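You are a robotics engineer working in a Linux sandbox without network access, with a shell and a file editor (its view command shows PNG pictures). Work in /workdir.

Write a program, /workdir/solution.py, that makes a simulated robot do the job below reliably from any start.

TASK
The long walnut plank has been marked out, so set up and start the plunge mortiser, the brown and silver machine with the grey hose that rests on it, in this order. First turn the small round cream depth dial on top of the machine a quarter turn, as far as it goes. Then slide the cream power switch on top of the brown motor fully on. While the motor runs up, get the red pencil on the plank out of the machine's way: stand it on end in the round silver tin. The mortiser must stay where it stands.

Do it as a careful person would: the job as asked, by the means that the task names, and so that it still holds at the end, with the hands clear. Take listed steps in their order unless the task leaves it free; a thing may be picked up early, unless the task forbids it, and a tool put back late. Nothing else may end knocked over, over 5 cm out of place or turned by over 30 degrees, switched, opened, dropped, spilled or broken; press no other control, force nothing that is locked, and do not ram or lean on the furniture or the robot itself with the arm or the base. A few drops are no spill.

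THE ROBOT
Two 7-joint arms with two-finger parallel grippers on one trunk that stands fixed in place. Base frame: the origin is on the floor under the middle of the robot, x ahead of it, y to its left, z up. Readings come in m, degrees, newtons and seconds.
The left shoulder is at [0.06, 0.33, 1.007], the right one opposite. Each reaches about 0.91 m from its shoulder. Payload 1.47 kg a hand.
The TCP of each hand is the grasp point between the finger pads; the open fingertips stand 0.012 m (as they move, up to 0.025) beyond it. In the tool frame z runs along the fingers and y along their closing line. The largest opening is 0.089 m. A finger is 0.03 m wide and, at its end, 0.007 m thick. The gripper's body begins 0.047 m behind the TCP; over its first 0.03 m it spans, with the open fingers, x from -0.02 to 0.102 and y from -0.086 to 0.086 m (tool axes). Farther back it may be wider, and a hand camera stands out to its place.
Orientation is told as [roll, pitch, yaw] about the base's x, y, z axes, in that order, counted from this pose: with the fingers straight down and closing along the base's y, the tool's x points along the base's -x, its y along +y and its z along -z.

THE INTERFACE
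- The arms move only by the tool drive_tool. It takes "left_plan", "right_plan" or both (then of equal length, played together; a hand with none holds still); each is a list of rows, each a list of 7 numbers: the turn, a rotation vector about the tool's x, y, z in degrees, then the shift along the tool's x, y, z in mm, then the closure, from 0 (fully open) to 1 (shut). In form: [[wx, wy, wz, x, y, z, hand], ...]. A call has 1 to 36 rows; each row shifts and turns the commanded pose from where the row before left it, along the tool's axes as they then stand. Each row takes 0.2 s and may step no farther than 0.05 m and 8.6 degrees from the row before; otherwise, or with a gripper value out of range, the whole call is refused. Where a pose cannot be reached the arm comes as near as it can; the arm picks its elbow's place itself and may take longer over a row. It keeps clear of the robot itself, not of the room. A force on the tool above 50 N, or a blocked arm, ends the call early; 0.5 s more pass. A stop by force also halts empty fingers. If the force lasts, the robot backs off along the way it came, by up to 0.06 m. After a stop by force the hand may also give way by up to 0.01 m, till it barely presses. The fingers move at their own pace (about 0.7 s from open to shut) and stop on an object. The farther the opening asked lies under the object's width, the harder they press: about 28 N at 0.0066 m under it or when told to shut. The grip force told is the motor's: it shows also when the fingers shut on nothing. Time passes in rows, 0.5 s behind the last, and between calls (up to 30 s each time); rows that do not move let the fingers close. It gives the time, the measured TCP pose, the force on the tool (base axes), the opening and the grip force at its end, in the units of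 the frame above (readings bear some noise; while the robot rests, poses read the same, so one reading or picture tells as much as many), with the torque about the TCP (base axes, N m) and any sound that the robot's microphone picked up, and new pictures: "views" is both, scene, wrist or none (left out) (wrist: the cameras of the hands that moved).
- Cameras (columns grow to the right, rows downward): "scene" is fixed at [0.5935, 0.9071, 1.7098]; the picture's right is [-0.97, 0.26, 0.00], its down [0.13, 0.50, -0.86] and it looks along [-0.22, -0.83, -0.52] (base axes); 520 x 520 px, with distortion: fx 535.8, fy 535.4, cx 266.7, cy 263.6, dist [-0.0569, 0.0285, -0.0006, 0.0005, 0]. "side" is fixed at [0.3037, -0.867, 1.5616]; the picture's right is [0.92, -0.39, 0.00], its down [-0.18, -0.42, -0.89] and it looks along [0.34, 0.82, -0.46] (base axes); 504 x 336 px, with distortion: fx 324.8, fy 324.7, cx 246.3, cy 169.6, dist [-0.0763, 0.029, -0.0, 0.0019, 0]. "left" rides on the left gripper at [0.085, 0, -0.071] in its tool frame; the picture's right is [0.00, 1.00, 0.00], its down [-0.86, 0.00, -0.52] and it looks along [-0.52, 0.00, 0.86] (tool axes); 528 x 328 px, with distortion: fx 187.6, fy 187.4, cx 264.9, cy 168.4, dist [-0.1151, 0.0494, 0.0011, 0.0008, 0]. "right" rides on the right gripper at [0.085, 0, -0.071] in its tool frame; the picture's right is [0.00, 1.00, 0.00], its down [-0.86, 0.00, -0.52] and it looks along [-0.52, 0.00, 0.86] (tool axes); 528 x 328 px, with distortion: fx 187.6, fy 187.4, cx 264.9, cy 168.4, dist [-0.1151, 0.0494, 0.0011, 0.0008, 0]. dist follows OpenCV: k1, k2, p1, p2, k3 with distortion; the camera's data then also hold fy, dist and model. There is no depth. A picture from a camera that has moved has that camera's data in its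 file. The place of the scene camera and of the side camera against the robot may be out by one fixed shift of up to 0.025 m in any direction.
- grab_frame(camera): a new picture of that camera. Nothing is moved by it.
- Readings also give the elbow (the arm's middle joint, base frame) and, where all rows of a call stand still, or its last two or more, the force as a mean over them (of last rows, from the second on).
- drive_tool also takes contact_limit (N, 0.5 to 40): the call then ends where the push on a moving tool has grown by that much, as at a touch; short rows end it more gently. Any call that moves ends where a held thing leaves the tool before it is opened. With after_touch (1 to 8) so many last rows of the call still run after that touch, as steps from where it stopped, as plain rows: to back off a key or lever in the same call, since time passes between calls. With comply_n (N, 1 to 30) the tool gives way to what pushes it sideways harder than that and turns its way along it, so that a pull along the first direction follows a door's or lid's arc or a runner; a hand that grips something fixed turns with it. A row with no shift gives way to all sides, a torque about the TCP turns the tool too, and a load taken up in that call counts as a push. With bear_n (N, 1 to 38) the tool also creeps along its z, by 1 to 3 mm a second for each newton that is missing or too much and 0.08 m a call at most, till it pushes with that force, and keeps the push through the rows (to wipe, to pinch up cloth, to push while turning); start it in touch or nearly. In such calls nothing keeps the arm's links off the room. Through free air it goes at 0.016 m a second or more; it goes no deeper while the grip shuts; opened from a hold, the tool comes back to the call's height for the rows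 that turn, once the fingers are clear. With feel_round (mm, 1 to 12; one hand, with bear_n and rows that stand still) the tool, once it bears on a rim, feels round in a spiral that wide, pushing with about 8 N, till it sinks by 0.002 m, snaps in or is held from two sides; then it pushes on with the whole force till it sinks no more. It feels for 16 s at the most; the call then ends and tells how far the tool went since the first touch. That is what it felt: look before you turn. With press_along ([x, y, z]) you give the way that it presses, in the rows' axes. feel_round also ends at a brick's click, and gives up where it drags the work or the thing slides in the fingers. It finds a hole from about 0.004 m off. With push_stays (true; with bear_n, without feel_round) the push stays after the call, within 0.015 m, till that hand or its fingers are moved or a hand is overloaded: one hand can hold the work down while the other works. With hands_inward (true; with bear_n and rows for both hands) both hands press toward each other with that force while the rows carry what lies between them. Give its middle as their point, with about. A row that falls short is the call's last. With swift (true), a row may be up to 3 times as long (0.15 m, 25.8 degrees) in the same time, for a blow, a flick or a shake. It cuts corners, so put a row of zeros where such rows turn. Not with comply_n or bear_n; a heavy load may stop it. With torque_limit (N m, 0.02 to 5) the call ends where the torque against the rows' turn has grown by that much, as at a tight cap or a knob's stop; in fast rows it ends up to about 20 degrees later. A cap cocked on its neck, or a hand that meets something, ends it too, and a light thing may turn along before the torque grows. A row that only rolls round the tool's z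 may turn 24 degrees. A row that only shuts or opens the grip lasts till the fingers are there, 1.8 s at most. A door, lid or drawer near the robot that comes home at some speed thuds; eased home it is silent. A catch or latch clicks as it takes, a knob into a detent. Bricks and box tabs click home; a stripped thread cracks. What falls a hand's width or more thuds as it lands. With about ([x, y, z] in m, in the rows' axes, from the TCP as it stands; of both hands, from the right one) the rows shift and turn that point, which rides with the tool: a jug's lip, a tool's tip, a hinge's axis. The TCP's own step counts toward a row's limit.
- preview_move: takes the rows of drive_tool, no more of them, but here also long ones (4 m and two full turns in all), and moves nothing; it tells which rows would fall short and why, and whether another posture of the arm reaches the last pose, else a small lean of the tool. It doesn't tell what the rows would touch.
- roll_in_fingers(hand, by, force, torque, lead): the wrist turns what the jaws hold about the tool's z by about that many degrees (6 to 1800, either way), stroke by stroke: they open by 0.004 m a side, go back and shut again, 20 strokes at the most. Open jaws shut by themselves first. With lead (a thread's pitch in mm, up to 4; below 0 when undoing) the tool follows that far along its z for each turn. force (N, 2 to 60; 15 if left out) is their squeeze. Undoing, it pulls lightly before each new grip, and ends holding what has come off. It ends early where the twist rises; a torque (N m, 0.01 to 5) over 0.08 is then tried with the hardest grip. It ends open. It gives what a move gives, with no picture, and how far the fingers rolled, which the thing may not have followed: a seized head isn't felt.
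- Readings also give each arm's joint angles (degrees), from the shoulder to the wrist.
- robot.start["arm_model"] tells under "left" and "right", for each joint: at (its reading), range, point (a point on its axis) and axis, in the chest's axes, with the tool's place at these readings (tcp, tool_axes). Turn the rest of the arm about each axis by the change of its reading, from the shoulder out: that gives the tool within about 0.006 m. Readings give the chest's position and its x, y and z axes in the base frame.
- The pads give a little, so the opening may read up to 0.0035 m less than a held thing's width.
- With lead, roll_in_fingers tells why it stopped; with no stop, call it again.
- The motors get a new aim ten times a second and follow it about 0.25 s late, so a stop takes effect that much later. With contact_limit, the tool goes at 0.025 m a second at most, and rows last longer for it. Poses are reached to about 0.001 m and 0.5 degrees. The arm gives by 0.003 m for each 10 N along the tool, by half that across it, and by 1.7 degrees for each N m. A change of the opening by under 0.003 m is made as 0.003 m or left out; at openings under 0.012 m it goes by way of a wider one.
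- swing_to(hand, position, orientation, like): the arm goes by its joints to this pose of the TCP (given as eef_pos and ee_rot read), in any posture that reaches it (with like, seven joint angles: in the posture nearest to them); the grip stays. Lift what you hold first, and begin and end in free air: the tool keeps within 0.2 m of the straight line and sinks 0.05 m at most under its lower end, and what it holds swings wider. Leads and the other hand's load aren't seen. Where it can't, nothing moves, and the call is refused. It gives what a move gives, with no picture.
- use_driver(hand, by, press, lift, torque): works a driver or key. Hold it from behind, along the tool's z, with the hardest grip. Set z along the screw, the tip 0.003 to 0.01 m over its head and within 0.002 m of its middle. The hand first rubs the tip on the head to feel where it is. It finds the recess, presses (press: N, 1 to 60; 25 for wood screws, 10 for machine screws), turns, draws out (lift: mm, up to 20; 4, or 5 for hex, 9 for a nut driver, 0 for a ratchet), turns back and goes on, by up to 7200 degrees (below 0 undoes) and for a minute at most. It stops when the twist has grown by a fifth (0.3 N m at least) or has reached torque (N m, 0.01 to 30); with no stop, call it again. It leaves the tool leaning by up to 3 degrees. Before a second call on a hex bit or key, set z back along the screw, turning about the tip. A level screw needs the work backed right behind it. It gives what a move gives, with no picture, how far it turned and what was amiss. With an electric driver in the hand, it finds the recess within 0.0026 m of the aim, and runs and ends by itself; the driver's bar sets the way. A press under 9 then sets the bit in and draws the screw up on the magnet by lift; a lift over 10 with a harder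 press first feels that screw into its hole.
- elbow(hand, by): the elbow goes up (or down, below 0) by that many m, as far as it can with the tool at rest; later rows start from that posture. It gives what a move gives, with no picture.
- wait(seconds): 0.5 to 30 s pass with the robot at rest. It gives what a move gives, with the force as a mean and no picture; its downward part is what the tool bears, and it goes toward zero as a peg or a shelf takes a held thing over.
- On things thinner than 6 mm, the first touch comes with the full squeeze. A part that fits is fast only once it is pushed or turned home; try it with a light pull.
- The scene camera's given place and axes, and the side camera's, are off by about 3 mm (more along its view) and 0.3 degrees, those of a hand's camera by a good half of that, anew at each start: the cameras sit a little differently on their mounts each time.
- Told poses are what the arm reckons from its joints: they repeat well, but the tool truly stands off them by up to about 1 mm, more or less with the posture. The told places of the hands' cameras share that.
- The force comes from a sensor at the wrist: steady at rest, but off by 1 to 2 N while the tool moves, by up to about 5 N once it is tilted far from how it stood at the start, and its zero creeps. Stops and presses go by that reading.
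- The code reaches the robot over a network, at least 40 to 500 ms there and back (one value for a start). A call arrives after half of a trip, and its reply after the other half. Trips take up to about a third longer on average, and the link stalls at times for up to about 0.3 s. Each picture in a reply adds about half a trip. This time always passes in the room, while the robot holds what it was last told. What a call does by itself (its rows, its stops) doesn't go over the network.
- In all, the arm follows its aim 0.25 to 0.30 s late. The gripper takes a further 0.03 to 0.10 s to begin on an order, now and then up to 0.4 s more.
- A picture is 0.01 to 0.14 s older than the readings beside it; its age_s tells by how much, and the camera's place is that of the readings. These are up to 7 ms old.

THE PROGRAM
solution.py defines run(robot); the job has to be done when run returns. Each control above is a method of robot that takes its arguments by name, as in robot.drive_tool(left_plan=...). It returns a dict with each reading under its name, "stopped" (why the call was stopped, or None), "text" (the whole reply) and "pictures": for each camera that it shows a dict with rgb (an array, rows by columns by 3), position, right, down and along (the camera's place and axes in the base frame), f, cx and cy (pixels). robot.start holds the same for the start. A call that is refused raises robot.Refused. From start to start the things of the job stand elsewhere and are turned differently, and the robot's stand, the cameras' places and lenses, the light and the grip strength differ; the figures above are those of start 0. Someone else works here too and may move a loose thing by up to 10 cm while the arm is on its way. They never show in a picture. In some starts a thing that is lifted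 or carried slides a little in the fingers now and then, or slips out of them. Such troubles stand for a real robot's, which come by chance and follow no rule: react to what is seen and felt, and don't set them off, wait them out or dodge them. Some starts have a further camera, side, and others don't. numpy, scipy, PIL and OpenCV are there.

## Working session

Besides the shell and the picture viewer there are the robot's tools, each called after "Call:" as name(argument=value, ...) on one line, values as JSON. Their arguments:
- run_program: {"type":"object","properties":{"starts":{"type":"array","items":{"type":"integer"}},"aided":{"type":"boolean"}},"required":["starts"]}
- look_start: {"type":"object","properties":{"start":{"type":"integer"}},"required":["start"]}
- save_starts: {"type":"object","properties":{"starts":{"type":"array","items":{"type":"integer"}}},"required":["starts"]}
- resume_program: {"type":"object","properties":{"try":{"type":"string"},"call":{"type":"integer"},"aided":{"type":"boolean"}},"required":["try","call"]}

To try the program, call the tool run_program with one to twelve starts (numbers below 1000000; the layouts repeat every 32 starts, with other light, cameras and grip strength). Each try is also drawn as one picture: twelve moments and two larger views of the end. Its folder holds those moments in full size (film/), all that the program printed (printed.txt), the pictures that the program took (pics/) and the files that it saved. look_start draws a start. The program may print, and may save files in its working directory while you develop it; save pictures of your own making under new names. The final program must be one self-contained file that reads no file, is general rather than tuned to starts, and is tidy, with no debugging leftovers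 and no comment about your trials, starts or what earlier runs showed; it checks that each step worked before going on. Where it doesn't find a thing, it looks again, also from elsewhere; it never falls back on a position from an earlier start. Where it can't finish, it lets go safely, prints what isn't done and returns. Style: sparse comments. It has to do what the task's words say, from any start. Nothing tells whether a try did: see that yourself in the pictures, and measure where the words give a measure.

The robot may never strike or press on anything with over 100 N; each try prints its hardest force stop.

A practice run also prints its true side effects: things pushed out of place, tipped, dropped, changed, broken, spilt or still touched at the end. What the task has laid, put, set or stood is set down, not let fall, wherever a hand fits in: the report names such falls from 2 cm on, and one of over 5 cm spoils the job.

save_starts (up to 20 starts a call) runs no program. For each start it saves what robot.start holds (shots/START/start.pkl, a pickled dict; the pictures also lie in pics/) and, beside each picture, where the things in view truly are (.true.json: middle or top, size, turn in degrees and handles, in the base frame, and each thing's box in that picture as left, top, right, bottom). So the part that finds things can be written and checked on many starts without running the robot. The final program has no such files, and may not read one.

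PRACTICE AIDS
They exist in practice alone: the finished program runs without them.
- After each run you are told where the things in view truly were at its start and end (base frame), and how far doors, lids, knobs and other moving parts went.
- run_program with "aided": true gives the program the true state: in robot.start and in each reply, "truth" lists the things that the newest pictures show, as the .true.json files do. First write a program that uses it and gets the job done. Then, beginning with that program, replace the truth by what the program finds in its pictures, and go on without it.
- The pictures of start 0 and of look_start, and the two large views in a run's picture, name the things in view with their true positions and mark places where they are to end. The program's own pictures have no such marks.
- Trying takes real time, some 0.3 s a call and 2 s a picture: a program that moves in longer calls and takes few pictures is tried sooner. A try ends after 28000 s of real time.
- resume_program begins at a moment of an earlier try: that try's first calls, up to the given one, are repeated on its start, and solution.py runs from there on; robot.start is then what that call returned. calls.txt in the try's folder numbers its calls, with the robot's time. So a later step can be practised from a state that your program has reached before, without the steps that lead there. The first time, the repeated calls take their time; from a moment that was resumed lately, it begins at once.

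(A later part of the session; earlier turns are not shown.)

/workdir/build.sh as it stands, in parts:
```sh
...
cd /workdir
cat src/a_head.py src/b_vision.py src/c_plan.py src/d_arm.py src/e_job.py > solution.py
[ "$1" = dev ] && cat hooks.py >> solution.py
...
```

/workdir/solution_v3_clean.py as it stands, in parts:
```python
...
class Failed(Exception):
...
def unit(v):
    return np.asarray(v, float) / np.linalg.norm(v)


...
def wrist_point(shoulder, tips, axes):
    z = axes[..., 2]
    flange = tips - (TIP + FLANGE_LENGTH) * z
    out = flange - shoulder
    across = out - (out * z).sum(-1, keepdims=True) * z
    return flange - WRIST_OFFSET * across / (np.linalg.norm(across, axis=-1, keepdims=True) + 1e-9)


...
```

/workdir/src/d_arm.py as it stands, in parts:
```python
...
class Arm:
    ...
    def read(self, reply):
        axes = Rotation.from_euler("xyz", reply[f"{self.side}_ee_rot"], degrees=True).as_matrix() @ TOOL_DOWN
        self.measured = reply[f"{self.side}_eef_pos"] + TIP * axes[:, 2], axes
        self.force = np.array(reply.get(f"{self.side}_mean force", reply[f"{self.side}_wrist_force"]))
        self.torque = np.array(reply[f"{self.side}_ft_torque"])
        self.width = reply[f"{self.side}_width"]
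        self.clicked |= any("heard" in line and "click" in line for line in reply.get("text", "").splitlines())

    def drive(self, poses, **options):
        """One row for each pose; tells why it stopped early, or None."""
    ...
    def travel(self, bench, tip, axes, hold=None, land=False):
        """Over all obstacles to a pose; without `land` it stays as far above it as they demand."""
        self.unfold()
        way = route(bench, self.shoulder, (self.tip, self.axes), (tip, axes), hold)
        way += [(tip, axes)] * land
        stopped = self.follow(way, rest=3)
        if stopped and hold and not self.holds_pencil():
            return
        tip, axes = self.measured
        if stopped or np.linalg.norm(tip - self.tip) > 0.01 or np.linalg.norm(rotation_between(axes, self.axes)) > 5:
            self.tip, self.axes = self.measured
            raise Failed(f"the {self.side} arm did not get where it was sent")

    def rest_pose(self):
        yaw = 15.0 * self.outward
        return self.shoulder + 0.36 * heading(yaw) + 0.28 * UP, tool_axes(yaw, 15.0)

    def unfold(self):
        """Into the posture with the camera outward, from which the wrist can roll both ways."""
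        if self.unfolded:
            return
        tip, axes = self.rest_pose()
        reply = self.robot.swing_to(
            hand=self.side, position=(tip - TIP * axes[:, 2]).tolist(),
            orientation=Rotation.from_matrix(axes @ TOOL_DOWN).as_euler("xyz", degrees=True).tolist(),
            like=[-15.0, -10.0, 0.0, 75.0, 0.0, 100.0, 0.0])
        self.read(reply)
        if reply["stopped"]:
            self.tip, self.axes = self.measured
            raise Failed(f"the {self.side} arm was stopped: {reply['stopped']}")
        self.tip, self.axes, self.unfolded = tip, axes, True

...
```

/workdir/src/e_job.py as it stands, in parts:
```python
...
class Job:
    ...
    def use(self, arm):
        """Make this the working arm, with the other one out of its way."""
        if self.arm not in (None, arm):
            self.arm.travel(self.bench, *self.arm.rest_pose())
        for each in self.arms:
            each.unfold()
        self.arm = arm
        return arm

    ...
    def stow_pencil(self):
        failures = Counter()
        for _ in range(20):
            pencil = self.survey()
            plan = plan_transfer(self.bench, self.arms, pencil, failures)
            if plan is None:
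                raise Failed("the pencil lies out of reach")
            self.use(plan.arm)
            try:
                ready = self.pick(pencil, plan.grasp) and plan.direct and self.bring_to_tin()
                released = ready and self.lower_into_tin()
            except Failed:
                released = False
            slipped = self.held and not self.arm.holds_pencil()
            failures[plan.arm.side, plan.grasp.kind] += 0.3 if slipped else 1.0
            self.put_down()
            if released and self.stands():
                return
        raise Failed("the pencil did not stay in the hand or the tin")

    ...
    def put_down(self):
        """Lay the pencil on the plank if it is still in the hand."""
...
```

```bash
cd /workdir && cat src/b_vision.py; cat hooks.py; cat t23.py; cat ev.sh; cat pl.sh
```

```text
# ---------------------------------------------------------------- pictures

def grid(xs, ys, z=0.0):
    x, y = np.meshgrid(xs, ys)
    return np.stack([x, y, np.full_like(x, z)], -1)


class View:
    """A picture with its camera. `hidden` marks the pixels that show the camera's own hand."""

    def __init__(self, picture, shift=(0.0, 0.0, 0.0)):
        self.rgb = np.asarray(picture["rgb"], np.float32)[..., :3]
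        self.position = np.asarray(picture["position"], float) + shift
        self.axes = np.array([picture["right"], picture["down"], picture["along"]], float)
        self.focal = np.array([picture["f"], picture.get("fy", picture["f"])])
        self.centre = np.array([picture["cx"], picture["cy"]])
        self.dist = np.asarray(picture.get("dist", np.zeros(5)), float)
        self.hidden = np.zeros(self.rgb.shape[:2], np.uint8)

    def project(self, points):
        d = (np.asarray(points, float) - self.position) @ self.axes.T
        depth = np.maximum(d[..., 2], 1e-3)
        x, y = np.clip(d[..., 0] / depth, -3, 3), np.clip(d[..., 1] / depth, -3, 3)
        k1, k2, p1, p2, k3 = self.dist
        r = x * x + y * y
        gain = 1 + r * (k1 + r * (k2 + r * k3))
        bent = np.stack([x * gain + 2 * p1 * x * y + p2 * (r + 2 * x * x),
                         y * gain + p1 * (r + 2 * y * y) + 2 * p2 * x * y], -1)
        return np.where(d[..., 2:] > 1e-3, bent * self.focal + self.centre, -1e3)

    def sample(self, points):
        """Colours at a 2-D array of base points, and whether each is in sight."""
        pixels = self.project(points).astype(np.float32)
        colours = cv2.remap(self.rgb, pixels, None, cv2.INTER_LINEAR, borderMode=cv2.BORDER_REPLICATE)
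        return colours, cv2.remap(self.hidden, pixels, None, cv2.INTER_NEAREST, borderValue=1) == 0

    def hide_hand(self, tcp, axes, opening):
        half = opening / 2
        tip = 0.014 if opening > 0.08 else TIP + 0.002
        parts = [[(x, y, -0.043) for x in (-0.03, 0.024) for y in (-0.06, 0.06)]]
        for side in (-1, 1):
            for levels in (((tip, 0.010), (-0.02, 0.020)), ((-0.02, 0.020), (-0.045, 0.055))):
                parts.append([(x, side * (half + y), z) for x in (-0.018, 0.018)
                              for z, thick in levels for y in (-0.002, thick)])
        for part in parts:
            corners = self.project(tcp + np.array(part) @ axes.T)
            cv2.fillConvexPoly(self.hidden, cv2.convexHull(corners.round().astype(np.int32)), 1)

    def on_level(self, point, z):
        """Where the line of sight through `point` meets the level z."""
        ray = point - self.position
        return self.position + ray * (z - self.position[2]) / ray[2]


def lightness(colours):
    return np.log(colours.mean(-1) + 15)


def redness(colours):
    return (colours[..., 0] - colours[..., 1]) / (colours[..., 0] + colours[..., 1] + 20)


def peaks(score, spacing, floor, count):
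    tops = (score >= cv2.dilate(score, np.ones((spacing, spacing), np.uint8))) & (score > floor)
    return sorted(zip(*np.nonzero(tops)), key=lambda rc: -score[rc])[:count]


def ranked(fits):
    return sorted(fits, key=lambda fit: -fit[0])


def correlation(values, model):
    values, model = values - values.mean(-1, keepdims=True), model - model.mean()
    return values @ model / (np.linalg.norm(values, axis=-1) * np.linalg.norm(model) + 1e-6)


def mortiser_model():
    """Points on the mortiser's top with the lightness and redness to expect there."""
    motor = grid(np.arange(-0.070, 0.025, 0.003), np.arange(-0.021, 0.022, 0.003), -0.013).reshape(-1, 3)
    x, y = motor[:, 0], motor[:, 1]
    bar = (abs(x) < 0.013) & (abs(y) < 0.004)
    plate = (abs(x + SWITCH_BEHIND_DIAL) < 0.011) & (abs(y) < 0.008)
    disc = (np.hypot(x, y) < 0.015) & ~bar
    motor[bar, 2], motor[plate, 2] = -0.002, -0.008
    neck = grid(np.arange(-0.19, -0.09, 0.005), [-0.008, 0.0, 0.008], -0.04).reshape(-1, 3)
    bridge = grid(np.arange(0.088, 0.11, 0.007), np.arange(-0.04, 0.041, 0.01), 0.008).reshape(-1, 3)
    light = np.r_[np.where(bar | plate, 1.0, np.where(disc, -0.1, 0.0)), np.zeros(len(neck)), np.ones(len(bridge))]
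    red = np.r_[np.where(bar | plate | disc, 0.0, 1.0), np.ones(len(neck)), np.zeros(len(bridge))]
    return np.vstack([motor, neck, bridge]), light, red


def find_mortiser(view):
    """Rough frames that the mortiser may have in a picture, likeliest first."""
    model, light, red = mortiser_model()

    def best_fit(places, yaws):
        frames = [Frame(p, yaw) for p in places for yaw in yaws]
        colours, seen = view.sample(np.array([f.to_base(model) for f in frames]))
        score = (correlation(lightness(colours), light) + correlation(redness(colours), red)) / 2 * seen.mean(-1)
        return score.max(), frames[score.argmax()]

    points = grid(np.arange(0.2, 1.1, 0.002), np.arange(-0.9, 0.9, 0.002), SEARCH_HEIGHT)
    colours, seen = view.sample(points)
    level = lightness(colours)
    spots = (cv2.GaussianBlur(level, None, 2) - cv2.GaussianBlur(level, None, 7)) * seen
    fits = ranked(best_fit([points[rc]], np.arange(0, 360, 7.5)) for rc in peaks(spots, 9, 0.1, 120))
    nudges = grid(np.arange(-0.008, 0.009, 0.002), np.arange(-0.008, 0.009, 0.002)).reshape(-1, 3)
    fits = ranked(best_fit(f.origin + nudges, f.yaw + np.arange(-8, 9, 2)) for _, f in fits[:4])
    return [frame for score, frame in fits if score > 0.55]


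@dataclass
class Controls:
    eye: np.ndarray
    dial: np.ndarray
    bar_yaw: float
    switch: np.ndarray


def find_controls(view, machine):
    """The cream bar and the cream slider in a picture from close above, or None."""
    step = 0.0005
    points = machine.to_base(grid(np.arange(-0.11, 0.07, step), np.arange(-0.06, 0.06, step)))
    colours, seen = view.sample(points)
    level = cv2.GaussianBlur(colours[..., 1], None, 1)
    rise = cv2.morphologyEx(level, cv2.MORPH_TOPHAT, np.ones((61, 61), np.uint8))
    for share in (0.45, 0.33, 0.22, 0.6):
        count, labels = cv2.connectedComponents((rise > share * np.percentile(rise, 99)).astype(np.uint8))
        bars, plates = [], []
        for label in range(1, count):
            blob = labels == label
            if not 500 < blob.sum() < 3200 or not seen[blob].all():
                continue
            spread, directions = np.linalg.eigh(np.cov(points[blob][:, :2].T))
            width, length = np.sqrt(12 * spread)
            middle = points[blob].mean(0)
            if 0.022 < length < 0.036 and 0.006 < width < 0.0135:
                bars.append((middle, bearing(directions[:, 1])))
            elif 0.018 < length < 0.033 and 0.014 < width < 0.024:
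                plates.append(middle)
        found = [Controls(view.position, dial, yaw, plate) for (dial, yaw), plate in itertools.product(bars, plates)
                 if 0.024 < np.linalg.norm(dial - plate) < 0.056
                 and abs(wrap(bearing(dial - plate) - machine.yaw)) < 15]
        if found:
            return min(found, key=lambda c: np.linalg.norm(c.dial - machine.origin))
    return None


def fit_mortiser(sightings, height):
    """From (tool axes, controls) pairs: the mortiser's frame, the camera's offset, the slider's distance."""
    rows, values = [np.eye(7)[4:] * 0.15], [np.zeros(3)]
    for axes, controls in sightings:
        for i, (seen_at, z) in enumerate(((controls.dial, height), (controls.switch, height - SWITCH_BELOW_BAR))):
            slope = (seen_at - controls.eye)[:2] / (seen_at - controls.eye)[2]
            rows.append(np.c_[np.eye(4)[2 * i:2 * i + 2], np.outer(slope, axes[2]) - axes[:2]])
            values.append(controls.eye[:2] + slope * (z - controls.eye[2]))
    dial, switch, offset = np.split(np.linalg.lstsq(np.vstack(rows), np.concatenate(values), rcond=None)[0], (2, 4))
    return Frame(np.r_[dial, height], bearing(dial - switch)), offset, np.linalg.norm(dial - switch)


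def bench_grid(machine, step, height):
    """Points at a height above the plank, all along it and to both sides of it."""
    xs, ys = np.arange(PLANK_MIDDLE - 0.2, PLANK_MIDDLE + 0.3, step), np.arange(-1.0, 0.6, step)
    return machine.to_base(grid(xs, ys, height - DIAL_ABOVE_PLANK))


@dataclass
class Pencil:
    middle: np.ndarray
    along: np.ndarray
    in_sight: float = 1.0


def stripe(view, starts, ends, count=48):
    """How much redder and lighter than its two flanks each segment is along its length; NaN out of sight."""
    points = starts[:, None] + np.linspace(0, 1, count)[:, None] * (ends - starts)[:, None]
    sight = points - view.position
    across = np.cross(sight, (ends - starts)[:, None])
    reach = 0.007 + 1.5 * np.linalg.norm(sight, axis=-1, keepdims=True) / view.focal[0]
    across *= reach / (np.linalg.norm(across, axis=-1, keepdims=True) + 1e-9)
    (middle, seen), (left, _), (right, _) = (view.sample(points + side * across) for side in (0, 1, -1))
    return [np.where(seen, tone(middle) - np.maximum(tone(left), tone(right)), np.nan) for tone in (redness, lightness)]


def past_edge(machine, points):
    """How far points lie outside the plank's nearer edge."""
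    return abs(machine.to_local(points)[..., 0] - PLANK_MIDDLE) - PLANK_HALF_WIDTH


def find_pencil(view, machine):
    """The pencil lying on the plank or on the bench beside it, or None."""
    step = 0.002
    points = bench_grid(machine, step, PENCIL_RADIUS)
    colours, seen = view.sample(points)
    red = cv2.GaussianBlur(redness(colours), None, 0.6)
    ridge = cv2.morphologyEx(red, cv2.MORPH_TOPHAT, cv2.getStructuringElement(cv2.MORPH_ELLIPSE, (11, 11)))
    ridge = np.clip(ridge - 0.03, 0, 0.15) * seen
    half = int(0.07 / step)
    responses = []
    for angle in range(0, 180, 4):
        kernel = np.zeros((2 * half + 1,) * 2, np.float32)
        dx, dy = (heading(angle)[:2] * half).round().astype(int)
        cv2.line(kernel, (half - dx, half - dy), (half + dx, half + dy), 1.0)
        responses.append(cv2.filter2D(ridge, -1, kernel / kernel.sum(), borderType=cv2.BORDER_CONSTANT))
    responses = np.array(responses)
    fits = []
    for r, c in peaks(responses.max(0), 21, 0.03, 8):
        score, pencil = fit_pencil(view, points[r, c], machine.yaw + 4 * responses[:, r, c].argmax())
        if past_edge(machine, pencil.middle) > 0:
            lower = view.on_level(pencil.middle, pencil.middle[2] - PLANK_THICKNESS)
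            score, pencil = fit_pencil(view, lower, bearing(pencil.along))
        fits.append((score * pencil.in_sight ** 2, pencil))
    fits = ranked(fits)
    return fits[0][1] if fits and fits[0][0] > 0.1 else None


def fit_pencil(view, middle, yaw):
    """The score and place of the pencil that fits best near a level line."""
    offsets = np.arange(-0.005, 0.0051, 0.0005)
    for _ in range(2):
        along, across = heading(yaw), heading(yaw + 90)
        a, b = (m.ravel()[:, None] for m in np.meshgrid(offsets, offsets))
        starts, ends = middle - 0.06 * along + a * across, middle + 0.06 * along + b * across
        fit = np.nan_to_num(stripe(view, starts, ends)[0]).clip(0).mean(1)
        weight = np.clip(fit - 0.75 * fit.max(), 1e-9, None)
        start, end = (np.average(p, 0, weight) for p in (starts, ends))
        middle, yaw = (start + end) / 2, bearing(end - start)
    return fit_length(view, middle, heading(yaw))


def fit_length(view, middle, along):
    """Slide the pencil's pattern along a line, either way round. The paint may glint instead of showing red."""
    stations = np.arange(-200, 201) * 0.001
    red, light = (tone[0] for tone in stripe(view, (middle - 0.2 * along)[None], (middle + 0.2 * along)[None], 401))
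    seen, pixels = np.isfinite(red), view.project(middle + stations[:, None] * along)
    weight = seen * np.linalg.norm(np.gradient(pixels, axis=0), axis=1).clip(0, 3)
    red, light, near = np.nan_to_num(red), np.nan_to_num(light), seen & (abs(stations) < PENCIL_LENGTH / 2)
    if near.sum() < 30:
        return 0.0, Pencil(middle, along)
    strength = max(np.percentile(red[near], 75), 0.05)
    red = np.clip(red / strength / 0.4 - 0.5, 0, 1)
    shows = np.maximum(red, np.clip(light / 0.15 - 0.5, 0, 1))
    fits = []
    for way in (1, -1):
        place = way * (stations - stations[100:-100, None])
        ferrule = (place > FERRULE[0]) & (place < FERRULE[1])
        painted = (place > -PENCIL_LENGTH / 2) & (place < PAINT_END) & ~ferrule
        match = (painted * (2 * shows - 1) + ferrule * (shows - 2 * red)) @ weight
        best = round(np.median(np.flatnonzero(match >= match.max() - 1e-6)))
        cover = np.average((shows + red) / 2, weights=weight * painted[best] + 1e-9)
        beyond = red[abs(place[best]) > PENCIL_LENGTH / 2 + 0.01].mean()
        pencil = Pencil(middle + stations[100 + best] * along, along, seen[painted[best]].mean())
        fits.append((match[best], strength * cover ** 2 * (1 - beyond) ** 2, pencil))
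    return ranked(fits)[0][1:]


def confirm_pencil(view, pencil, slack):
    """The pencil as this picture shows it, if that is within `slack` of where it is expected; else None."""
    score, seen = fit_pencil(view, pencil.middle, bearing(pencil.along))
    return seen if score > 0.04 and np.linalg.norm(seen.middle - pencil.middle) < slack else None


@dataclass
class Hold:
    """The pencil in the hand, in tool axes from between the fingertips: its free end and the way to it."""
    end: np.ndarray
    along: np.ndarray

    def points(self, tips, axes):
        local = self.end - np.linspace(0, PENCIL_LENGTH, 9)[:, None] * self.along
        return tips[..., None, :] + np.einsum("...ij,kj->...ki", axes, local)

    def swung(self, degrees):
        along = turn(ACROSS_FINGERS, degrees) @ self.along
        return Hold(self.end + (self.end @ self.along) * (along - self.along), along)


def find_swing(view, tip, axes, hold):
    """Degrees by which the held pencil has swung, from where its red ends between the fingers; or None."""
    slope = np.degrees(np.arctan2(hold.along[2], -hold.along[0]))
    seen_end_on = not -10 < slope < 38
    if seen_end_on:
        return 0.0
    swings = np.arange(43 - slope, -9, -0.5)
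    ends = hold.swung(swings).end[:, None] + np.arange(-0.012, 0.0121, 0.001)[:, None] * ACROSS_FINGERS
    red = cv2.GaussianBlur(redness(view.sample(tip + ends @ axes.T)[0]), None, 0.8).max(1)
    drop = red[:-6] - red[6:]
    return swings[drop.argmax() + 4] if drop.max() > 0.04 else None


def rim_score(view, centres):
    """How well a ring brighter than a grey inside shows all round each centre."""
    spokes = heading(np.arange(0, 360, 10.0))
    rings = [view.sample(centres[:, None] + r * spokes) for r in TIN_RADIUS + np.array([-0.012, -0.005, 0, 0.003])]
    (core, _), (inside, seen_in), (rim, _), (outside, seen_out) = rings
    edge = np.maximum(lightness(rim), lightness(outside)) - lightness(inside)
    seen = seen_in & seen_out
    edge = np.sort(np.where(seen, np.tanh(edge.clip(-0.1) / 0.6), 0), 1)
    colourful = np.median(abs(redness(core)), 1)
    return (edge[:, 4:20].mean(1) + edge.mean(1)) / 2 * np.clip(1.6 - colourful / 0.1, 0, 1)


def fit_tin(view, centre, slack):
    """The score and place of the rim that fits best within `slack` of a point."""
    places = centre + grid(*[np.arange(-slack, slack + 0.0005, 0.001)] * 2).reshape(-1, 3)
    score = rim_score(view, places)
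    return score.max(), np.average(places, 0, np.clip(score - 0.9 * score.max(), 1e-9, None))


def find_tin(view, machine):
    """The middle of the tin's rim, or None."""
    points = bench_grid(machine, 0.004, TIN_HEIGHT)
    score = np.array([rim_score(view, row) for row in points], np.float32)
    fits = ranked(fit_tin(view, points[rc], 0.004) for rc in peaks(score, 7, 0.05, 6))
    return fits[0][1] if fits and fits[0][0] > 0.58 else None


def standing_score(views, tin):
    """How clearly two of the pictures show one red line that rises from the tin's floor past its rim."""
    spots = grid(np.arange(-0.027, 0.028, 0.003), np.arange(-0.027, 0.028, 0.003)).reshape(-1, 3)
    spots = spots[np.linalg.norm(spots, axis=1) < TIN_RADIUS]
    feet, crossings = (np.array(p) for p in zip(*itertools.product(spots[::3], spots)))
    rise = crossings - feet + (TIN_HEIGHT - TIN_FLOOR) * UP
    rise /= np.linalg.norm(rise, axis=1, keepdims=True)
    starts = tin + crossings
    scores = [np.median(np.nan_to_num(stripe(v, starts, starts + 0.055 * rise, 12)[0]), 1) for v in views]
    return np.sort(scores, 0)[-2].max()




# ---- dev hooks
import sys, time as _time, os as _os
_LOG=open('log.txt','w');_print=print
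def print(*a):
    _print(*a,file=_LOG,flush=True)
    if str(a[0]).startswith(('Not','END')): _print(*a)
_T={'t':0,'truth':{},'n':0}
def _fmt(x):
    if isinstance(x,View): return 'View'
    if isinstance(x,np.ndarray): return 'R' if x.shape==(3,3) else str(x.round(4).tolist())
    if isinstance(x,(float,np.floating)): return f'{x:.4g}'
    if isinstance(x,(list,tuple)): return '('+','.join(map(_fmt,x[:4]))+')'
    if isinstance(x,Arm): return x.side
    if hasattr(x,'__dataclass_fields__'): return type(x).__name__[0]+'<'+' '.join(_fmt(getattr(x,k)) for k in x.__dataclass_fields__)+'>'
    return str(x)
def _wrap(f,name):
    def g(*a,**k):
        r=f(*a,**k);print(f"{_T['t']:.0f} {name} -> {_fmt(r)}");return r
    return g
for _n in 'find_mortiser find_controls fit_mortiser find_pencil find_tin standing_score find_swing plan_shift confirm_pencil'.split():
    if _n in globals(): globals()[_n]=_wrap(globals()[_n],_n)
_pt=plan_transfer
def plan_transfer(b,a,p,f):
    r=_pt(b,a,p,f)
    if sys._getframe(1).f_code.co_name!='total': print('plan_transfer',None if r is None else (round(r.cost,1),r.arm.side,[float(x) for x in r.grasp.kind],'side',round(np.degrees(np.arcsin(r.grasp.axes[2,1]))),'swivel',round(wrap(bearing(r.grasp.axes@r.grasp.hold.along)-bearing(p.along),180)),r.direct))
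    return r
_fl=fit_length
def fit_length(*a):
    r=_fl(*a);_T['fl']=r[0];return r
_cp=confirm_pencil
def confirm_pencil(v,p,s):
    r=_cp(v,p,s);print('   confirm score',round(_T['fl'],2),None if r is None else (1000*Frame(p.middle,bearing(p.along)).to_local(r.middle)).round(1));return r
for _n in 'feel_height read_controls lower_fork twist_to_stop push_to_stop pick bring_to_tin stands survey lower_into_tin'.split():
    if hasattr(Job,_n): setattr(Job,_n,_wrap(getattr(Job,_n),_n))
_ft=fit_tin
def fit_tin(v,c,sl):
    r=_ft(v,c,sl)
    if sl>.005: print('   tin again',round(float(r[0]),2),(1000*(r[1]-c)).round(1))
    return r
_ranked=ranked
def ranked(fits):
    r=_ranked(fits)
    if 2<len(r)<10: print('   scores',[round(float(f[0]),2) for f in r[:3]])
    return r
class _Robot:
    def __init__(s,r): s.r=r;s.start=r.start;s.Refused=r.Refused;s.note(r.start)
    def note(s,r):
        _T['t']=r.get('time_s',_T['t'])
        for t in r.get('truth') or []:
            old=_T['truth'].get(t['name']);_T['truth'][t['name']]=t
            key=lambda t:[t.get(k) for k in ('centre','top','yaw','tilt','now') if k in t]
            if t['name'] in ('pencil','brush pot','depth stop dial','mortiser power switch') and (old is None or key(old)!=key(t)): print('   TRUTH',t['name'],key(t))
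        j=_T.get('job');p=[t for t in r.get('truth') or [] if t['name']=='pencil']
        if j and j.held and p:
            tip,ax=j.arm.measured;p=p[0]
            print('   INHAND centre',(1000*ax.T@(np.array(p['centre'])-tip)).round(0),'model',(1000*(j.held.hold.end-.086*j.held.hold.along)).round(0))
    def __getattr__(s,n):
        def f(**k):
            j=_T.get('job')
            if n=='drive_tool' and j and j.held and 'truth' in s.start and WATCH: k['views']='scene'
            drop=False
            if DROP and n=='drive_tool' and j and j.held and not _T.get('dropped'):
                key='left_plan' if 'left_plan' in k else 'right_plan';rows=k[key]
                if len(rows)>8 and rows[0][6]==1:
                    _T['carry']=_T.get('carry',0)+1
                    if _T['carry']>1 or _RNG.random()<.5:
                        c=int(_RNG.integers(2,len(rows)-4));k[key]=rows[:c]+[w[:6]+[.72] for w in rows[c:c+4]]
                        drop=_T['dropped']=True;print('   DROP carry',_T['carry'],'row',c,'of',len(rows))
            r=getattr(s.r,n)(**k);_T['n']+=1
            if drop:
                r=s.r.drive_tool(**{key:[[0]*6+[1]]*2},views='scene');r['stopped']='the held thing left the tool'
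            if n!='grab_frame' and n!='preview_move':
                h=k.get('hand') or ('left' if 'left_plan' in k else 'right')
                extra=[l for l in r['text'].split('\n') if 'heard' in l or 'short' in l or 'reach' in l or 'slid' in l or 'slip' in l]
                print(f"  #{_T['n']} {r['time_s']:.0f} {n[:5]} {h[0]} {len(k.get(h+'_plan',[]))} p{np.round(r[h+'_eef_pos'],4).tolist()} q{np.round(r[h+'_joint angles']).astype(int).tolist()} F{r.get(h+'_mean force',r[h+'_wrist_force'])} Tz{r[h+'_ft_torque'][2]} w{r[h+'_width']} {(r['stopped'] or '')[:70]} {extra or ''}")
                if j:
                    a=[a for a in j.arms if a.side==h][0];a.read(r)
            s.note(r);return r
        return f
_init=Job.__init__
def _i(s,robot): _init(s,robot);_T['job']=s
Job.__init__=_i
_run=run
def run(robot):
    _run(_Robot(robot));print('END t',_T['t'],'calls',_T['n'])
_pk=Job.pick
def _pick(s,*a):
    r=_pk(s,*a)
    if r and FAKE:
        d=_T.setdefault('fake',float(_RNG.choice([4,10,13])));s.held.hold=s.held.hold.swung(-d);print('   FAKE swing',d)
    return r
Job.pick=_pick
FAKE=False
WATCH=True
DROP=False
_RNG=np.random.default_rng()
def _lean(tag):
    t=_T['truth'].get('pencil');b=_T['truth'].get('brush pot')
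    if t and b: print('   LEAN',tag,(1000*(np.array(t['centre'])-b['top'])).round(0),t['tilt'],t['yaw'],t.get('foot_top_z'))
_gr=Arm.grip
def _grip(s,o):
    if o==0.024 and 'truth' in s.robot.start: _lean('before')
    _gr(s,o)
    if o==0.024 and 'truth' in s.robot.start:
        _lean('opened')
        for i in range(2): s.robot.drive_tool(**{s.side+'_plan':[[0]*6+[1-o/FULL_OPENING]]*3});_lean('later')
Arm.grip=_grip
_st=Job.stands
def _stands(s):
    r=_st(s);_lean('stands');return r
Job.stands=_stands
_pk2=Job.pick
def _pick2(s,p,g):
    t=_T['truth'].get('pencil')
    r=_pk2(s,p,g)
    if t and r: print('   LEAN free end',round(float((g.axes@g.hold.along)@heading(t['yaw'])),1),'kind',[float(k) for k in g.kind])
    return r
Job.pick=_pick2
from t22 import *
def sag(P):
    S,E,W=P[1],P[3],P[5];u=(W-S)/np.linalg.norm(W-S);C=S+u*((E-S)@u);r=np.linalg.norm(E-C)
    return C[2]+r*np.sqrt(1-u[2]**2)-E[2]
out=[]
for f in sorted(sum([glob.glob(f'runs/{g}_start*/log.txt') for g in sys.argv[1:]],[])):
    L=[]
    for l in open(f):
        m=re.match(r'  #(\d+) \d+ \w+ (\w) \d+ p(\[.*?\]) q(\[.*?\])',l)
        if m:
            q=eval(m[4]);P=pts('left' if m[2]=='l' else 'right',q);L.append((float(round(sag(P),2)),int(m[1]),float(P[3,2].round(2))))
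    out.append((max(L),f.split('/')[1].replace('_start',':'),L))
out.sort(reverse=True);print(np.percentile([o[0][0] for o in out],[0,10,25,50,75,90,100]))
for o in out[:9]:
    last=None;s=''
    for a,n,z in o[2]:
        if last is None or abs(a-last)>.025: s+=f' #{n}:{a:.2f}/{z:.2f}';last=a
    print(o[1],s[:230])
#!/bin/bash
for d in runs/$1_start*; do echo "== ${d#runs/}"; ./pl.sh ${d#runs/} | grep -E 'INHAND|pick|plan_tr|tin again|lower_into|standing_sc|left t|Not d|DROP|END|find_swing|FAKE' | uniq | tr '\n' ';' | sed -E 's/np\.(float64|True_)//g; s/plan_transfer/plan/g; s/ +/ /g; s/INHAND centre//g; s/model \[[^]]*\]//2g; s/\. / /g; s/\.\]/]/g; s/#[^;]*left t/LOST/g; s/standing_score/st/g; s/lower_into_tin/low/g; s/ -> /:/g; s/.side.,|.swivel.,//g'; echo; done
#!/bin/bash
# pencil part of a log, short
sed -n '/push_to_stop/,$p' runs/$1/log.txt | grep -v -E 'scores|find_controls|read_controls|confirm_pencil' | sed -e 's/stopped in row/STOP/; s/ hand): the force on the tool changed.*//' | cut -c1-${2:-150}
```

```bash
cd /workdir && cp -r src src_v3 && python - <<'E'
import re
p='src/b_vision.py';s=open(p).read()
s=s.replace("return seen if score > 0.04 and","return seen if score > 0.015 and");open(p,'w').write(s)
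p='src/d_arm.py';s=open(p).read()
s=s.replace('''        self.width = reply[f"{self.side}_width"]
''','''        self.width = reply[f"{self.side}_width"]
        self.elbow = np.array(reply[f"{self.side}_elbow"])
        self.joints = reply[f"{self.side}_joint angles"]
''')
s=s.replace('''            raise Failed(f"the {self.side} arm did not get where it was sent")
''','''            raise Failed(f"the {self.side} arm did not get where it was sent")
        self.raise_elbow()

    def raise_elbow(self):
        """Keep the forearm off the bench: an elbow that has sunk goes back to the top of its circle."""
        axis = unit(wrist_point(self.shoulder, *self.measured) - self.shoulder)
        spoke = self.elbow - self.shoulder - ((self.elbow - self.shoulder) @ axis) * axis
        if np.linalg.norm(spoke) * np.linalg.norm(axis[:2]) - spoke[2] > 0.08:
            self.read(self.robot.elbow(hand=self.side, by=0.3))
''')
s=s.replace('''    def unfold(self):
''','''    def withdraw(self, bench):
        self.travel(bench, *self.rest_pose())
        self.unfolded = not self.wound_up()

    def wound_up(self):
        return abs(self.joints[2]) > 60

    def unfold(self):
''')
open(p,'w').write(s)
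p='src/e_job.py';s=open(p).read()
s=s.replace('''        """Make this the working arm, with the other one out of its way."""
        if self.arm not in (None, arm):
            self.arm.travel(self.bench, *self.arm.rest_pose())
''','''        """Make this the working arm, in a sound posture and with the other one out of its way."""
        if self.arm and (self.arm is not arm or arm.wound_up()):
            self.arm.withdraw(self.bench)
''')
s=s.replace('''            self.put_down()
            self.arm.travel(self.bench, *self.arm.rest_pose())''','''            self.put_down()
            self.arm.withdraw(self.bench)''')
open(p,'w').write(s)
E
./build.sh dev && diff -r src src_v3 | grep -c '^[<>]'; cat t22.py | head -30
```

```text
27
import re,glob,pickle,numpy as np,sys
from scipy.spatial.transform import Rotation as R
st=pickle.load(open('shots/0/start.pkl','rb'))
def pts(side,q):
    m=st['arm_model'][side];P=np.array(m['point'],float);A=np.array(m['axis'],float);d=np.radians(np.array(q)-m['at'])
    for i in range(7):
        r=R.from_rotvec(A[i]*d[i]);P[i+1:]=r.apply(P[i+1:]-P[i])+P[i] if i<6 else P[i+1:];A[i+1:]=r.apply(A[i+1:]) if i<6 else A[i+1:]
    return P+[0,0,1.007]
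if __name__=='__main__':
    print(pts('right',[101.8,-83.5,-60.1,82.6,-73.5,128.9,55.8])[[3,5]].round(3))
    out=[]
    for f in sorted(sum([glob.glob(f'runs/{g}_start*/log.txt') for g in sys.argv[1:]],[])):
        L=[]
        for l in open(f):
            m=re.match(r'  #(\d+) \d+ \w+ (\w) \d+ p(\[.*?\]) q(\[.*?\])',l)
            if m:
                q=eval(m[4]);P=pts('left' if m[2]=='l' else 'right',q);L.append((round(P[3,2],2),int(m[1]),q,round(np.hypot(*(P[3]-P[0])[:2]),2),round(P[5,2],2),round(P[3,0],2)))
        lo=min(L);out.append((lo[0],f.split('/')[1][4:].replace('start',''),f.split('/')[1][:3],len(L),lo[1:]))
    out.sort();print(np.percentile([o[0] for o in out],[0,10,25,50,75,100]),len(out))
    for o in out[:14]: print(*o)
```

Call:
run_program(starts=[138,113,112,106,118,125], aided=true)

```text
start 138: the program ran to its end; ended at 182 s after 81 calls; force stops 0; side effects: none; picture: runs/031_start138/film.png
truly, at the start (base frame, m): depth stop dial middle [0.753, -0.138, 1.067], turned to 0.0 degrees (shut 0.0, open 90.0); mortiser power switch middle [0.721, -0.105, 1.065], slid to 0.0 (shut 0.0, open 0.014); pencil middle [0.407, -0.513, 0.953], turned 139.0 degrees; brush pot top [0.378, -0.667, 0.953], turned 127.0 degrees; steel machine stand middle [1.044, 1.542, 0.925], turned -45.0 degrees
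truly, at the end (base frame, m): depth stop dial middle [0.753, -0.138, 1.067], turned to 90.0 degrees (shut 0.0, open 90.0); mortiser power switch middle [0.73, -0.115, 1.065], slid to 0.014 (shut 0.0, open 0.014); pencil middle [0.388, -0.681, 1.029], turned 132.0 degrees; brush pot top [0.378, -0.667, 0.953], turned 127.0 degrees; steel machine stand middle [1.044, 1.542, 0.925], turned -45.0 degrees; brush tin middle [0.378, -0.667, 0.994], turned 127.0 degrees
truly, parts that move: depth stop dial turns from 0 (shut) to 90 (open) degrees: 0 at the start, 0 to 90 on the way, 90 at the end; mortiser power switch slides from 0 (shut) to 14 (open) mm: 0 at the start, 0 to 14 on the way, 14 at the end; mortiser grip slides from 0 (shut) to 44 (open) mm: -0 at the start, -0 to -0 on the way, -0 at the end; fence lock lever turns from 0 (shut) to 70 (open) degrees: 0 at the start, 0 to 0 on the way, 0 at the end; mortiser fence turns from 0 (shut) to 45 (open) degrees: -0 at the start, -0 to -0 on the way, -0 at the end; small clamp trigger turns from 0 (shut) to 13 (open) degrees: -0 at the start, -0 to -0 on the way, -0 at the end; small clamp jaw slides from -30 (shut) to 90 (open) mm: -0 at the start, -0 to -0 on the way, -0 at the end
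END t 182.0 calls 81

start 113: the program ran to its end; ended at 249 s after 92 calls; force stops 0; side effects: none; picture: runs/031_start113/film.png
truly, at the start (base frame, m): depth stop dial middle [0.753, 0.004, 1.067], turned to 0.0 degrees (shut 0.0, open 90.0); mortiser power switch middle [0.721, 0.036, 1.065], slid to 0.0 (shut 0.0, open 0.014); pencil middle [0.649, -0.219, 0.953], turned 177.0 degrees; brush pot top [0.34, -0.498, 0.953], turned -164.0 degrees; steel machine stand middle [1.044, 1.684, 0.925], turned -45.0 degrees
truly, at the end (base frame, m): depth stop dial middle [0.753, 0.004, 1.067], turned to 90.0 degrees (shut 0.0, open 90.0); mortiser power switch middle [0.73, 0.026, 1.065], slid to 0.014 (shut 0.0, open 0.014); pencil middle [0.361, -0.49, 1.037], turned 24.0 degrees; brush pot top [0.34, -0.498, 0.953], turned -164.0 degrees; steel machine stand middle [1.044, 1.684, 0.925], turned -45.0 degrees; brush tin middle [0.34, -0.498, 0.994], turned -164.0 degrees
truly, parts that move: depth stop dial turns from 0 (shut) to 90 (open) degrees: 0 at the start, 0 to 90 on the way, 90 at the end; mortiser power switch slides from 0 (shut) to 14 (open) mm: 0 at the start, 0 to 14 on the way, 14 at the end; mortiser grip slides from 0 (shut) to 44 (open) mm: -0 at the start, -0 to -0 on the way, -0 at the end; fence lock lever turns from 0 (shut) to 70 (open) degrees: 0 at the start, 0 to 0 on the way, 0 at the end; mortiser fence turns from 0 (shut) to 45 (open) degrees: -0 at the start, -0 to -0 on the way, -0 at the end; small clamp jaw slides from -30 (shut) to 90 (open) mm: -0 at the start, -0 to -0 on the way, -0 at the end
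Not done: standing the pencil in the tin (the left arm did not get where it was sent).
END t 249.0 calls 92

start 112: the program ran to its end; ended at 179 s after 82 calls; force stops 0; side effects: none; picture: runs/031_start112/film.png
truly, at the start (base frame, m): depth stop dial middle [0.612, -0.279, 1.067], turned to 0.0 degrees (shut 0.0, open 90.0); mortiser power switch middle [0.579, -0.247, 1.065], slid to 0.0 (shut 0.0, open 0.014); pencil middle [0.396, -0.575, 0.953], turned -20.0 degrees; brush pot top [0.264, -0.698, 0.953], turned 47.0 degrees; steel machine stand middle [0.902, 1.401, 0.925], turned -45.0 degrees; mortiser grip middle [0.548, -0.215, 1.012], slid to -0.0 (shut 0.0, open 0.044); fence lock lever middle [0.604, -0.364, 1.024], turned to 0.0 degrees (shut 0.0, open 70.0); small bar clamp middle [0.296, -0.43, 0.816], turned -45.0 degrees
truly, at the end (base frame, m): depth stop dial middle [0.612, -0.279, 1.067], turned to 90.0 degrees (shut 0.0, open 90.0); mortiser power switch middle [0.589, -0.256, 1.065], slid to 0.014 (shut 0.0, open 0.014); pencil middle [0.263, -0.7, 1.04], turned -36.0 degrees; brush pot top [0.264, -0.698, 0.953], turned 47.0 degrees; steel machine stand middle [0.902, 1.401, 0.925], turned -45.0 degrees; fence lock lever middle [0.604, -0.364, 1.024], turned to 0.0 degrees (shut 0.0, open 70.0); mortiser grip middle [0.548, -0.215, 1.012], slid to -0.0 (shut 0.0, open 0.044); plunge mortiser middle [0.595, -0.289, 1.02], turned -45.0 degrees; brush tin middle [0.264, -0.698, 0.994], turned 47.0 degrees; mortiser fence middle [0.744, -0.414, 1.021], turned to -0.0 degrees (shut 0.0, open 45.0)
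truly, parts that move: depth stop dial turns from 0 (shut) to 90 (open) degrees: 0 at the start, 0 to 90 on the way, 90 at the end; mortiser power switch slides from 0 (shut) to 14 (open) mm: 0 at the start, 0 to 14 on the way, 14 at the end; mortiser grip slides from 0 (shut) to 44 (open) mm: -0 at the start, -0 to -0 on the way, -0 at the end; fence lock lever turns from 0 (shut) to 70 (open) degrees: 0 at the start, 0 to 0 on the way, 0 at the end; mortiser fence turns from 0 (shut) to 45 (open) degrees: -0 at the start, -0 to -0 on the way, -0 at the end; small clamp trigger turns from 0 (shut) to 13 (open) degrees: -0 at the start, -0 to -0 on the way, -0 at the end; small clamp jaw slides from -30 (shut) to 90 (open) mm: -0 at the start, -0 to -0 on the way, -0 at the end; box lid turns from 0 (shut) to 150 (open) degrees: 6.3 at the start, 6.3 to 6.3 on the way, 6.3 at the end
END t 179.4 calls 82

start 106: the program ran to its end; ended at 165 s after 79 calls; force stops 0; side effects: none; picture: runs/031_start106/film.png
truly, at the start (base frame, m): depth stop dial middle [0.753, -0.138, 1.067], turned to 0.0 degrees (shut 0.0, open 90.0); mortiser power switch middle [0.721, -0.105, 1.065], slid to 0.0 (shut 0.0, open 0.014); pencil middle [0.407, -0.513, 0.953], turned 139.0 degrees; brush pot top [0.378, -0.667, 0.953], turned 127.0 degrees; steel machine stand middle [1.044, 1.542, 0.925], turned -45.0 degrees
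truly, at the end (base frame, m): depth stop dial middle [0.753, -0.138, 1.067], turned to 90.0 degrees (shut 0.0, open 90.0); mortiser power switch middle [0.73, -0.115, 1.065], slid to 0.014 (shut 0.0, open 0.014); pencil middle [0.383, -0.65, 1.029], turned -109.0 degrees; brush pot top [0.378, -0.667, 0.953], turned 127.0 degrees; steel machine stand middle [1.044, 1.542, 0.925], turned -45.0 degrees; brush tin middle [0.378, -0.667, 0.994], turned 127.0 degrees
truly, parts that move: depth stop dial turns from 0 (shut) to 90 (open) degrees: 0 at the start, 0 to 90 on the way, 90 at the end; mortiser power switch slides from 0 (shut) to 14 (open) mm: 0 at the start, 0 to 14 on the way, 14 at the end; mortiser grip slides from 0 (shut) to 44 (open) mm: -0 at the start, -0 to -0 on the way, -0 at the end; fence lock lever turns from 0 (shut) to 70 (open) degrees: 0 at the start, 0 to 0 on the way, 0 at the end; mortiser fence turns from 0 (shut) to 45 (open) degrees: -0 at the start, -0 to -0 on the way, -0 at the end; small clamp trigger turns from 0 (shut) to 13 (open) degrees: -0 at the start, -0 to -0 on the way, -0 at the end; small clamp jaw slides from -30 (shut) to 90 (open) mm: -0 at the start, -0 to -0 on the way, -0 at the end
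END t 164.9 calls 79

start 118: the program ran to its end; ended at 171 s after 80 calls; force stops 0; side effects: none; picture: runs/031_start118/film.png
truly, at the start (base frame, m): depth stop dial middle [0.576, -0.314, 1.067], turned to 0.0 degrees (shut 0.0, open 90.0); mortiser power switch middle [0.544, -0.282, 1.065], slid to 0.0 (shut 0.0, open 0.014); pencil middle [0.418, -0.512, 0.953], turned -61.0 degrees; brush pot top [0.298, -0.64, 0.953], turned 158.0 degrees; steel machine stand middle [0.867, 1.366, 0.925], turned -45.0 degrees; mortiser grip middle [0.512, -0.25, 1.012], slid to -0.0 (shut 0.0, open 0.044); fence lock lever middle [0.568, -0.399, 1.024], turned to 0.0 degrees (shut 0.0, open 70.0); plunge mortiser middle [0.56, -0.325, 1.02], turned -45.0 degrees
truly, at the end (base frame, m): depth stop dial middle [0.576, -0.314, 1.067], turned to 90.0 degrees (shut 0.0, open 90.0); mortiser power switch middle [0.554, -0.292, 1.065], slid to 0.014 (shut 0.0, open 0.014); pencil middle [0.306, -0.624, 1.03], turned 64.0 degrees; brush pot top [0.298, -0.64, 0.953], turned 158.0 degrees; steel machine stand middle [0.867, 1.366, 0.925], turned -45.0 degrees; fence lock lever middle [0.568, -0.399, 1.024], turned to 0.0 degrees (shut 0.0, open 70.0); mortiser grip middle [0.512, -0.25, 1.012], slid to -0.0 (shut 0.0, open 0.044); plunge mortiser middle [0.56, -0.325, 1.02], turned -45.0 degrees; brush tin middle [0.298, -0.64, 0.994], turned 158.0 degrees; mortiser fence middle [0.708, -0.45, 1.021], turned to -0.0 degrees (shut 0.0, open 45.0)
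truly, parts that move: depth stop dial turns from 0 (shut) to 90 (open) degrees: 0 at the start, 0 to 90 on the way, 90 at the end; mortiser power switch slides from 0 (shut) to 14 (open) mm: 0 at the start, 0 to 14 on the way, 14 at the end; mortiser grip slides from 0 (shut) to 44 (open) mm: -0 at the start, -0 to -0 on the way, -0 at the end; fence lock lever turns from 0 (shut) to 70 (open) degrees: 0 at the start, 0 to 0 on the way, 0 at the end; mortiser fence turns from 0 (shut) to 45 (open) degrees: -0 at the start, -0 to -0 on the way, -0 at the end; small clamp trigger turns from 0 (shut) to 13 (open) degrees: -0 at the start, -0 to -0 on the way, -0 at the end; small clamp jaw slides from -30 (shut) to 90 (open) mm: -0 at the start, -0 to -0 on the way, -0 at the end; box lid turns from 0 (shut) to 150 (open) degrees: 6.3 at the start, 6.3 to 6.3 on the way, 6.3 at the end
END t 170.8 calls 80

start 125: the program ran to its end; ended at 188 s after 94 calls; force stops 0; side effects: none; picture: runs/031_start125/film.png
truly, at the start (base frame, m): depth stop dial middle [0.612, -0.279, 1.067], turned to 0.0 degrees (shut 0.0, open 90.0); mortiser power switch middle [0.579, -0.247, 1.065], slid to 0.0 (shut 0.0, open 0.014); pencil middle [0.334, -0.583, 0.953], turned 143.0 degrees; brush pot top [0.442, -0.541, 0.953], turned -162.0 degrees; steel machine stand middle [0.903, 1.401, 0.925], turned -45.0 degrees
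truly, at the end (base frame, m): depth stop dial middle [0.612, -0.279, 1.067], turned to 90.0 degrees (shut 0.0, open 90.0); mortiser power switch middle [0.589, -0.257, 1.065], slid to 0.014 (shut 0.0, open 0.014); pencil middle [0.449, -0.526, 1.029], turned -121.0 degrees; brush pot top [0.442, -0.541, 0.953], turned -162.0 degrees; steel machine stand middle [0.903, 1.401, 0.925], turned -45.0 degrees; brush tin middle [0.442, -0.541, 0.994], turned -162.0 degrees; fence lock lever middle [0.603, -0.364, 1.024], turned to 0.0 degrees (shut 0.0, open 70.0); mortiser grip middle [0.548, -0.215, 1.012], slid to -0.0 (shut 0.0, open 0.044); plunge mortiser middle [0.595, -0.29, 1.02], turned -45.0 degrees; mortiser fence middle [0.744, -0.414, 1.021], turned to -0.0 degrees (shut 0.0, open 45.0)
truly, parts that move: depth stop dial turns from 0 (shut) to 90 (open) degrees: 0 at the start, 0 to 90 on the way, 90 at the end; mortiser power switch slides from 0 (shut) to 14 (open) mm: 0 at the start, 0 to 14 on the way, 14 at the end; fence lock lever turns from 0 (shut) to 70 (open) degrees: 0 at the start, 0 to 0 on the way, 0 at the end; mortiser grip slides from 0 (shut) to 44 (open) mm: -0 at the start, -0 to -0 on the way, -0 at the end; mortiser fence turns from 0 (shut) to 45 (open) degrees: -0 at the start, -0 to -0 on the way, -0 at the end; small clamp trigger turns from 0 (shut) to 13 (open) degrees: -0 at the start, -0 to -0 on the way, -0 at the end; small clamp jaw slides from -30 (shut) to 90 (open) mm: -0 at the start, -0 to -0 on the way, -0 at the end; box lid turns from 0 (shut) to 150 (open) degrees: 6.3 at the start, 6.3 to 6.3 on the way, 6.3 at the end
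END t 187.8 calls 94
```

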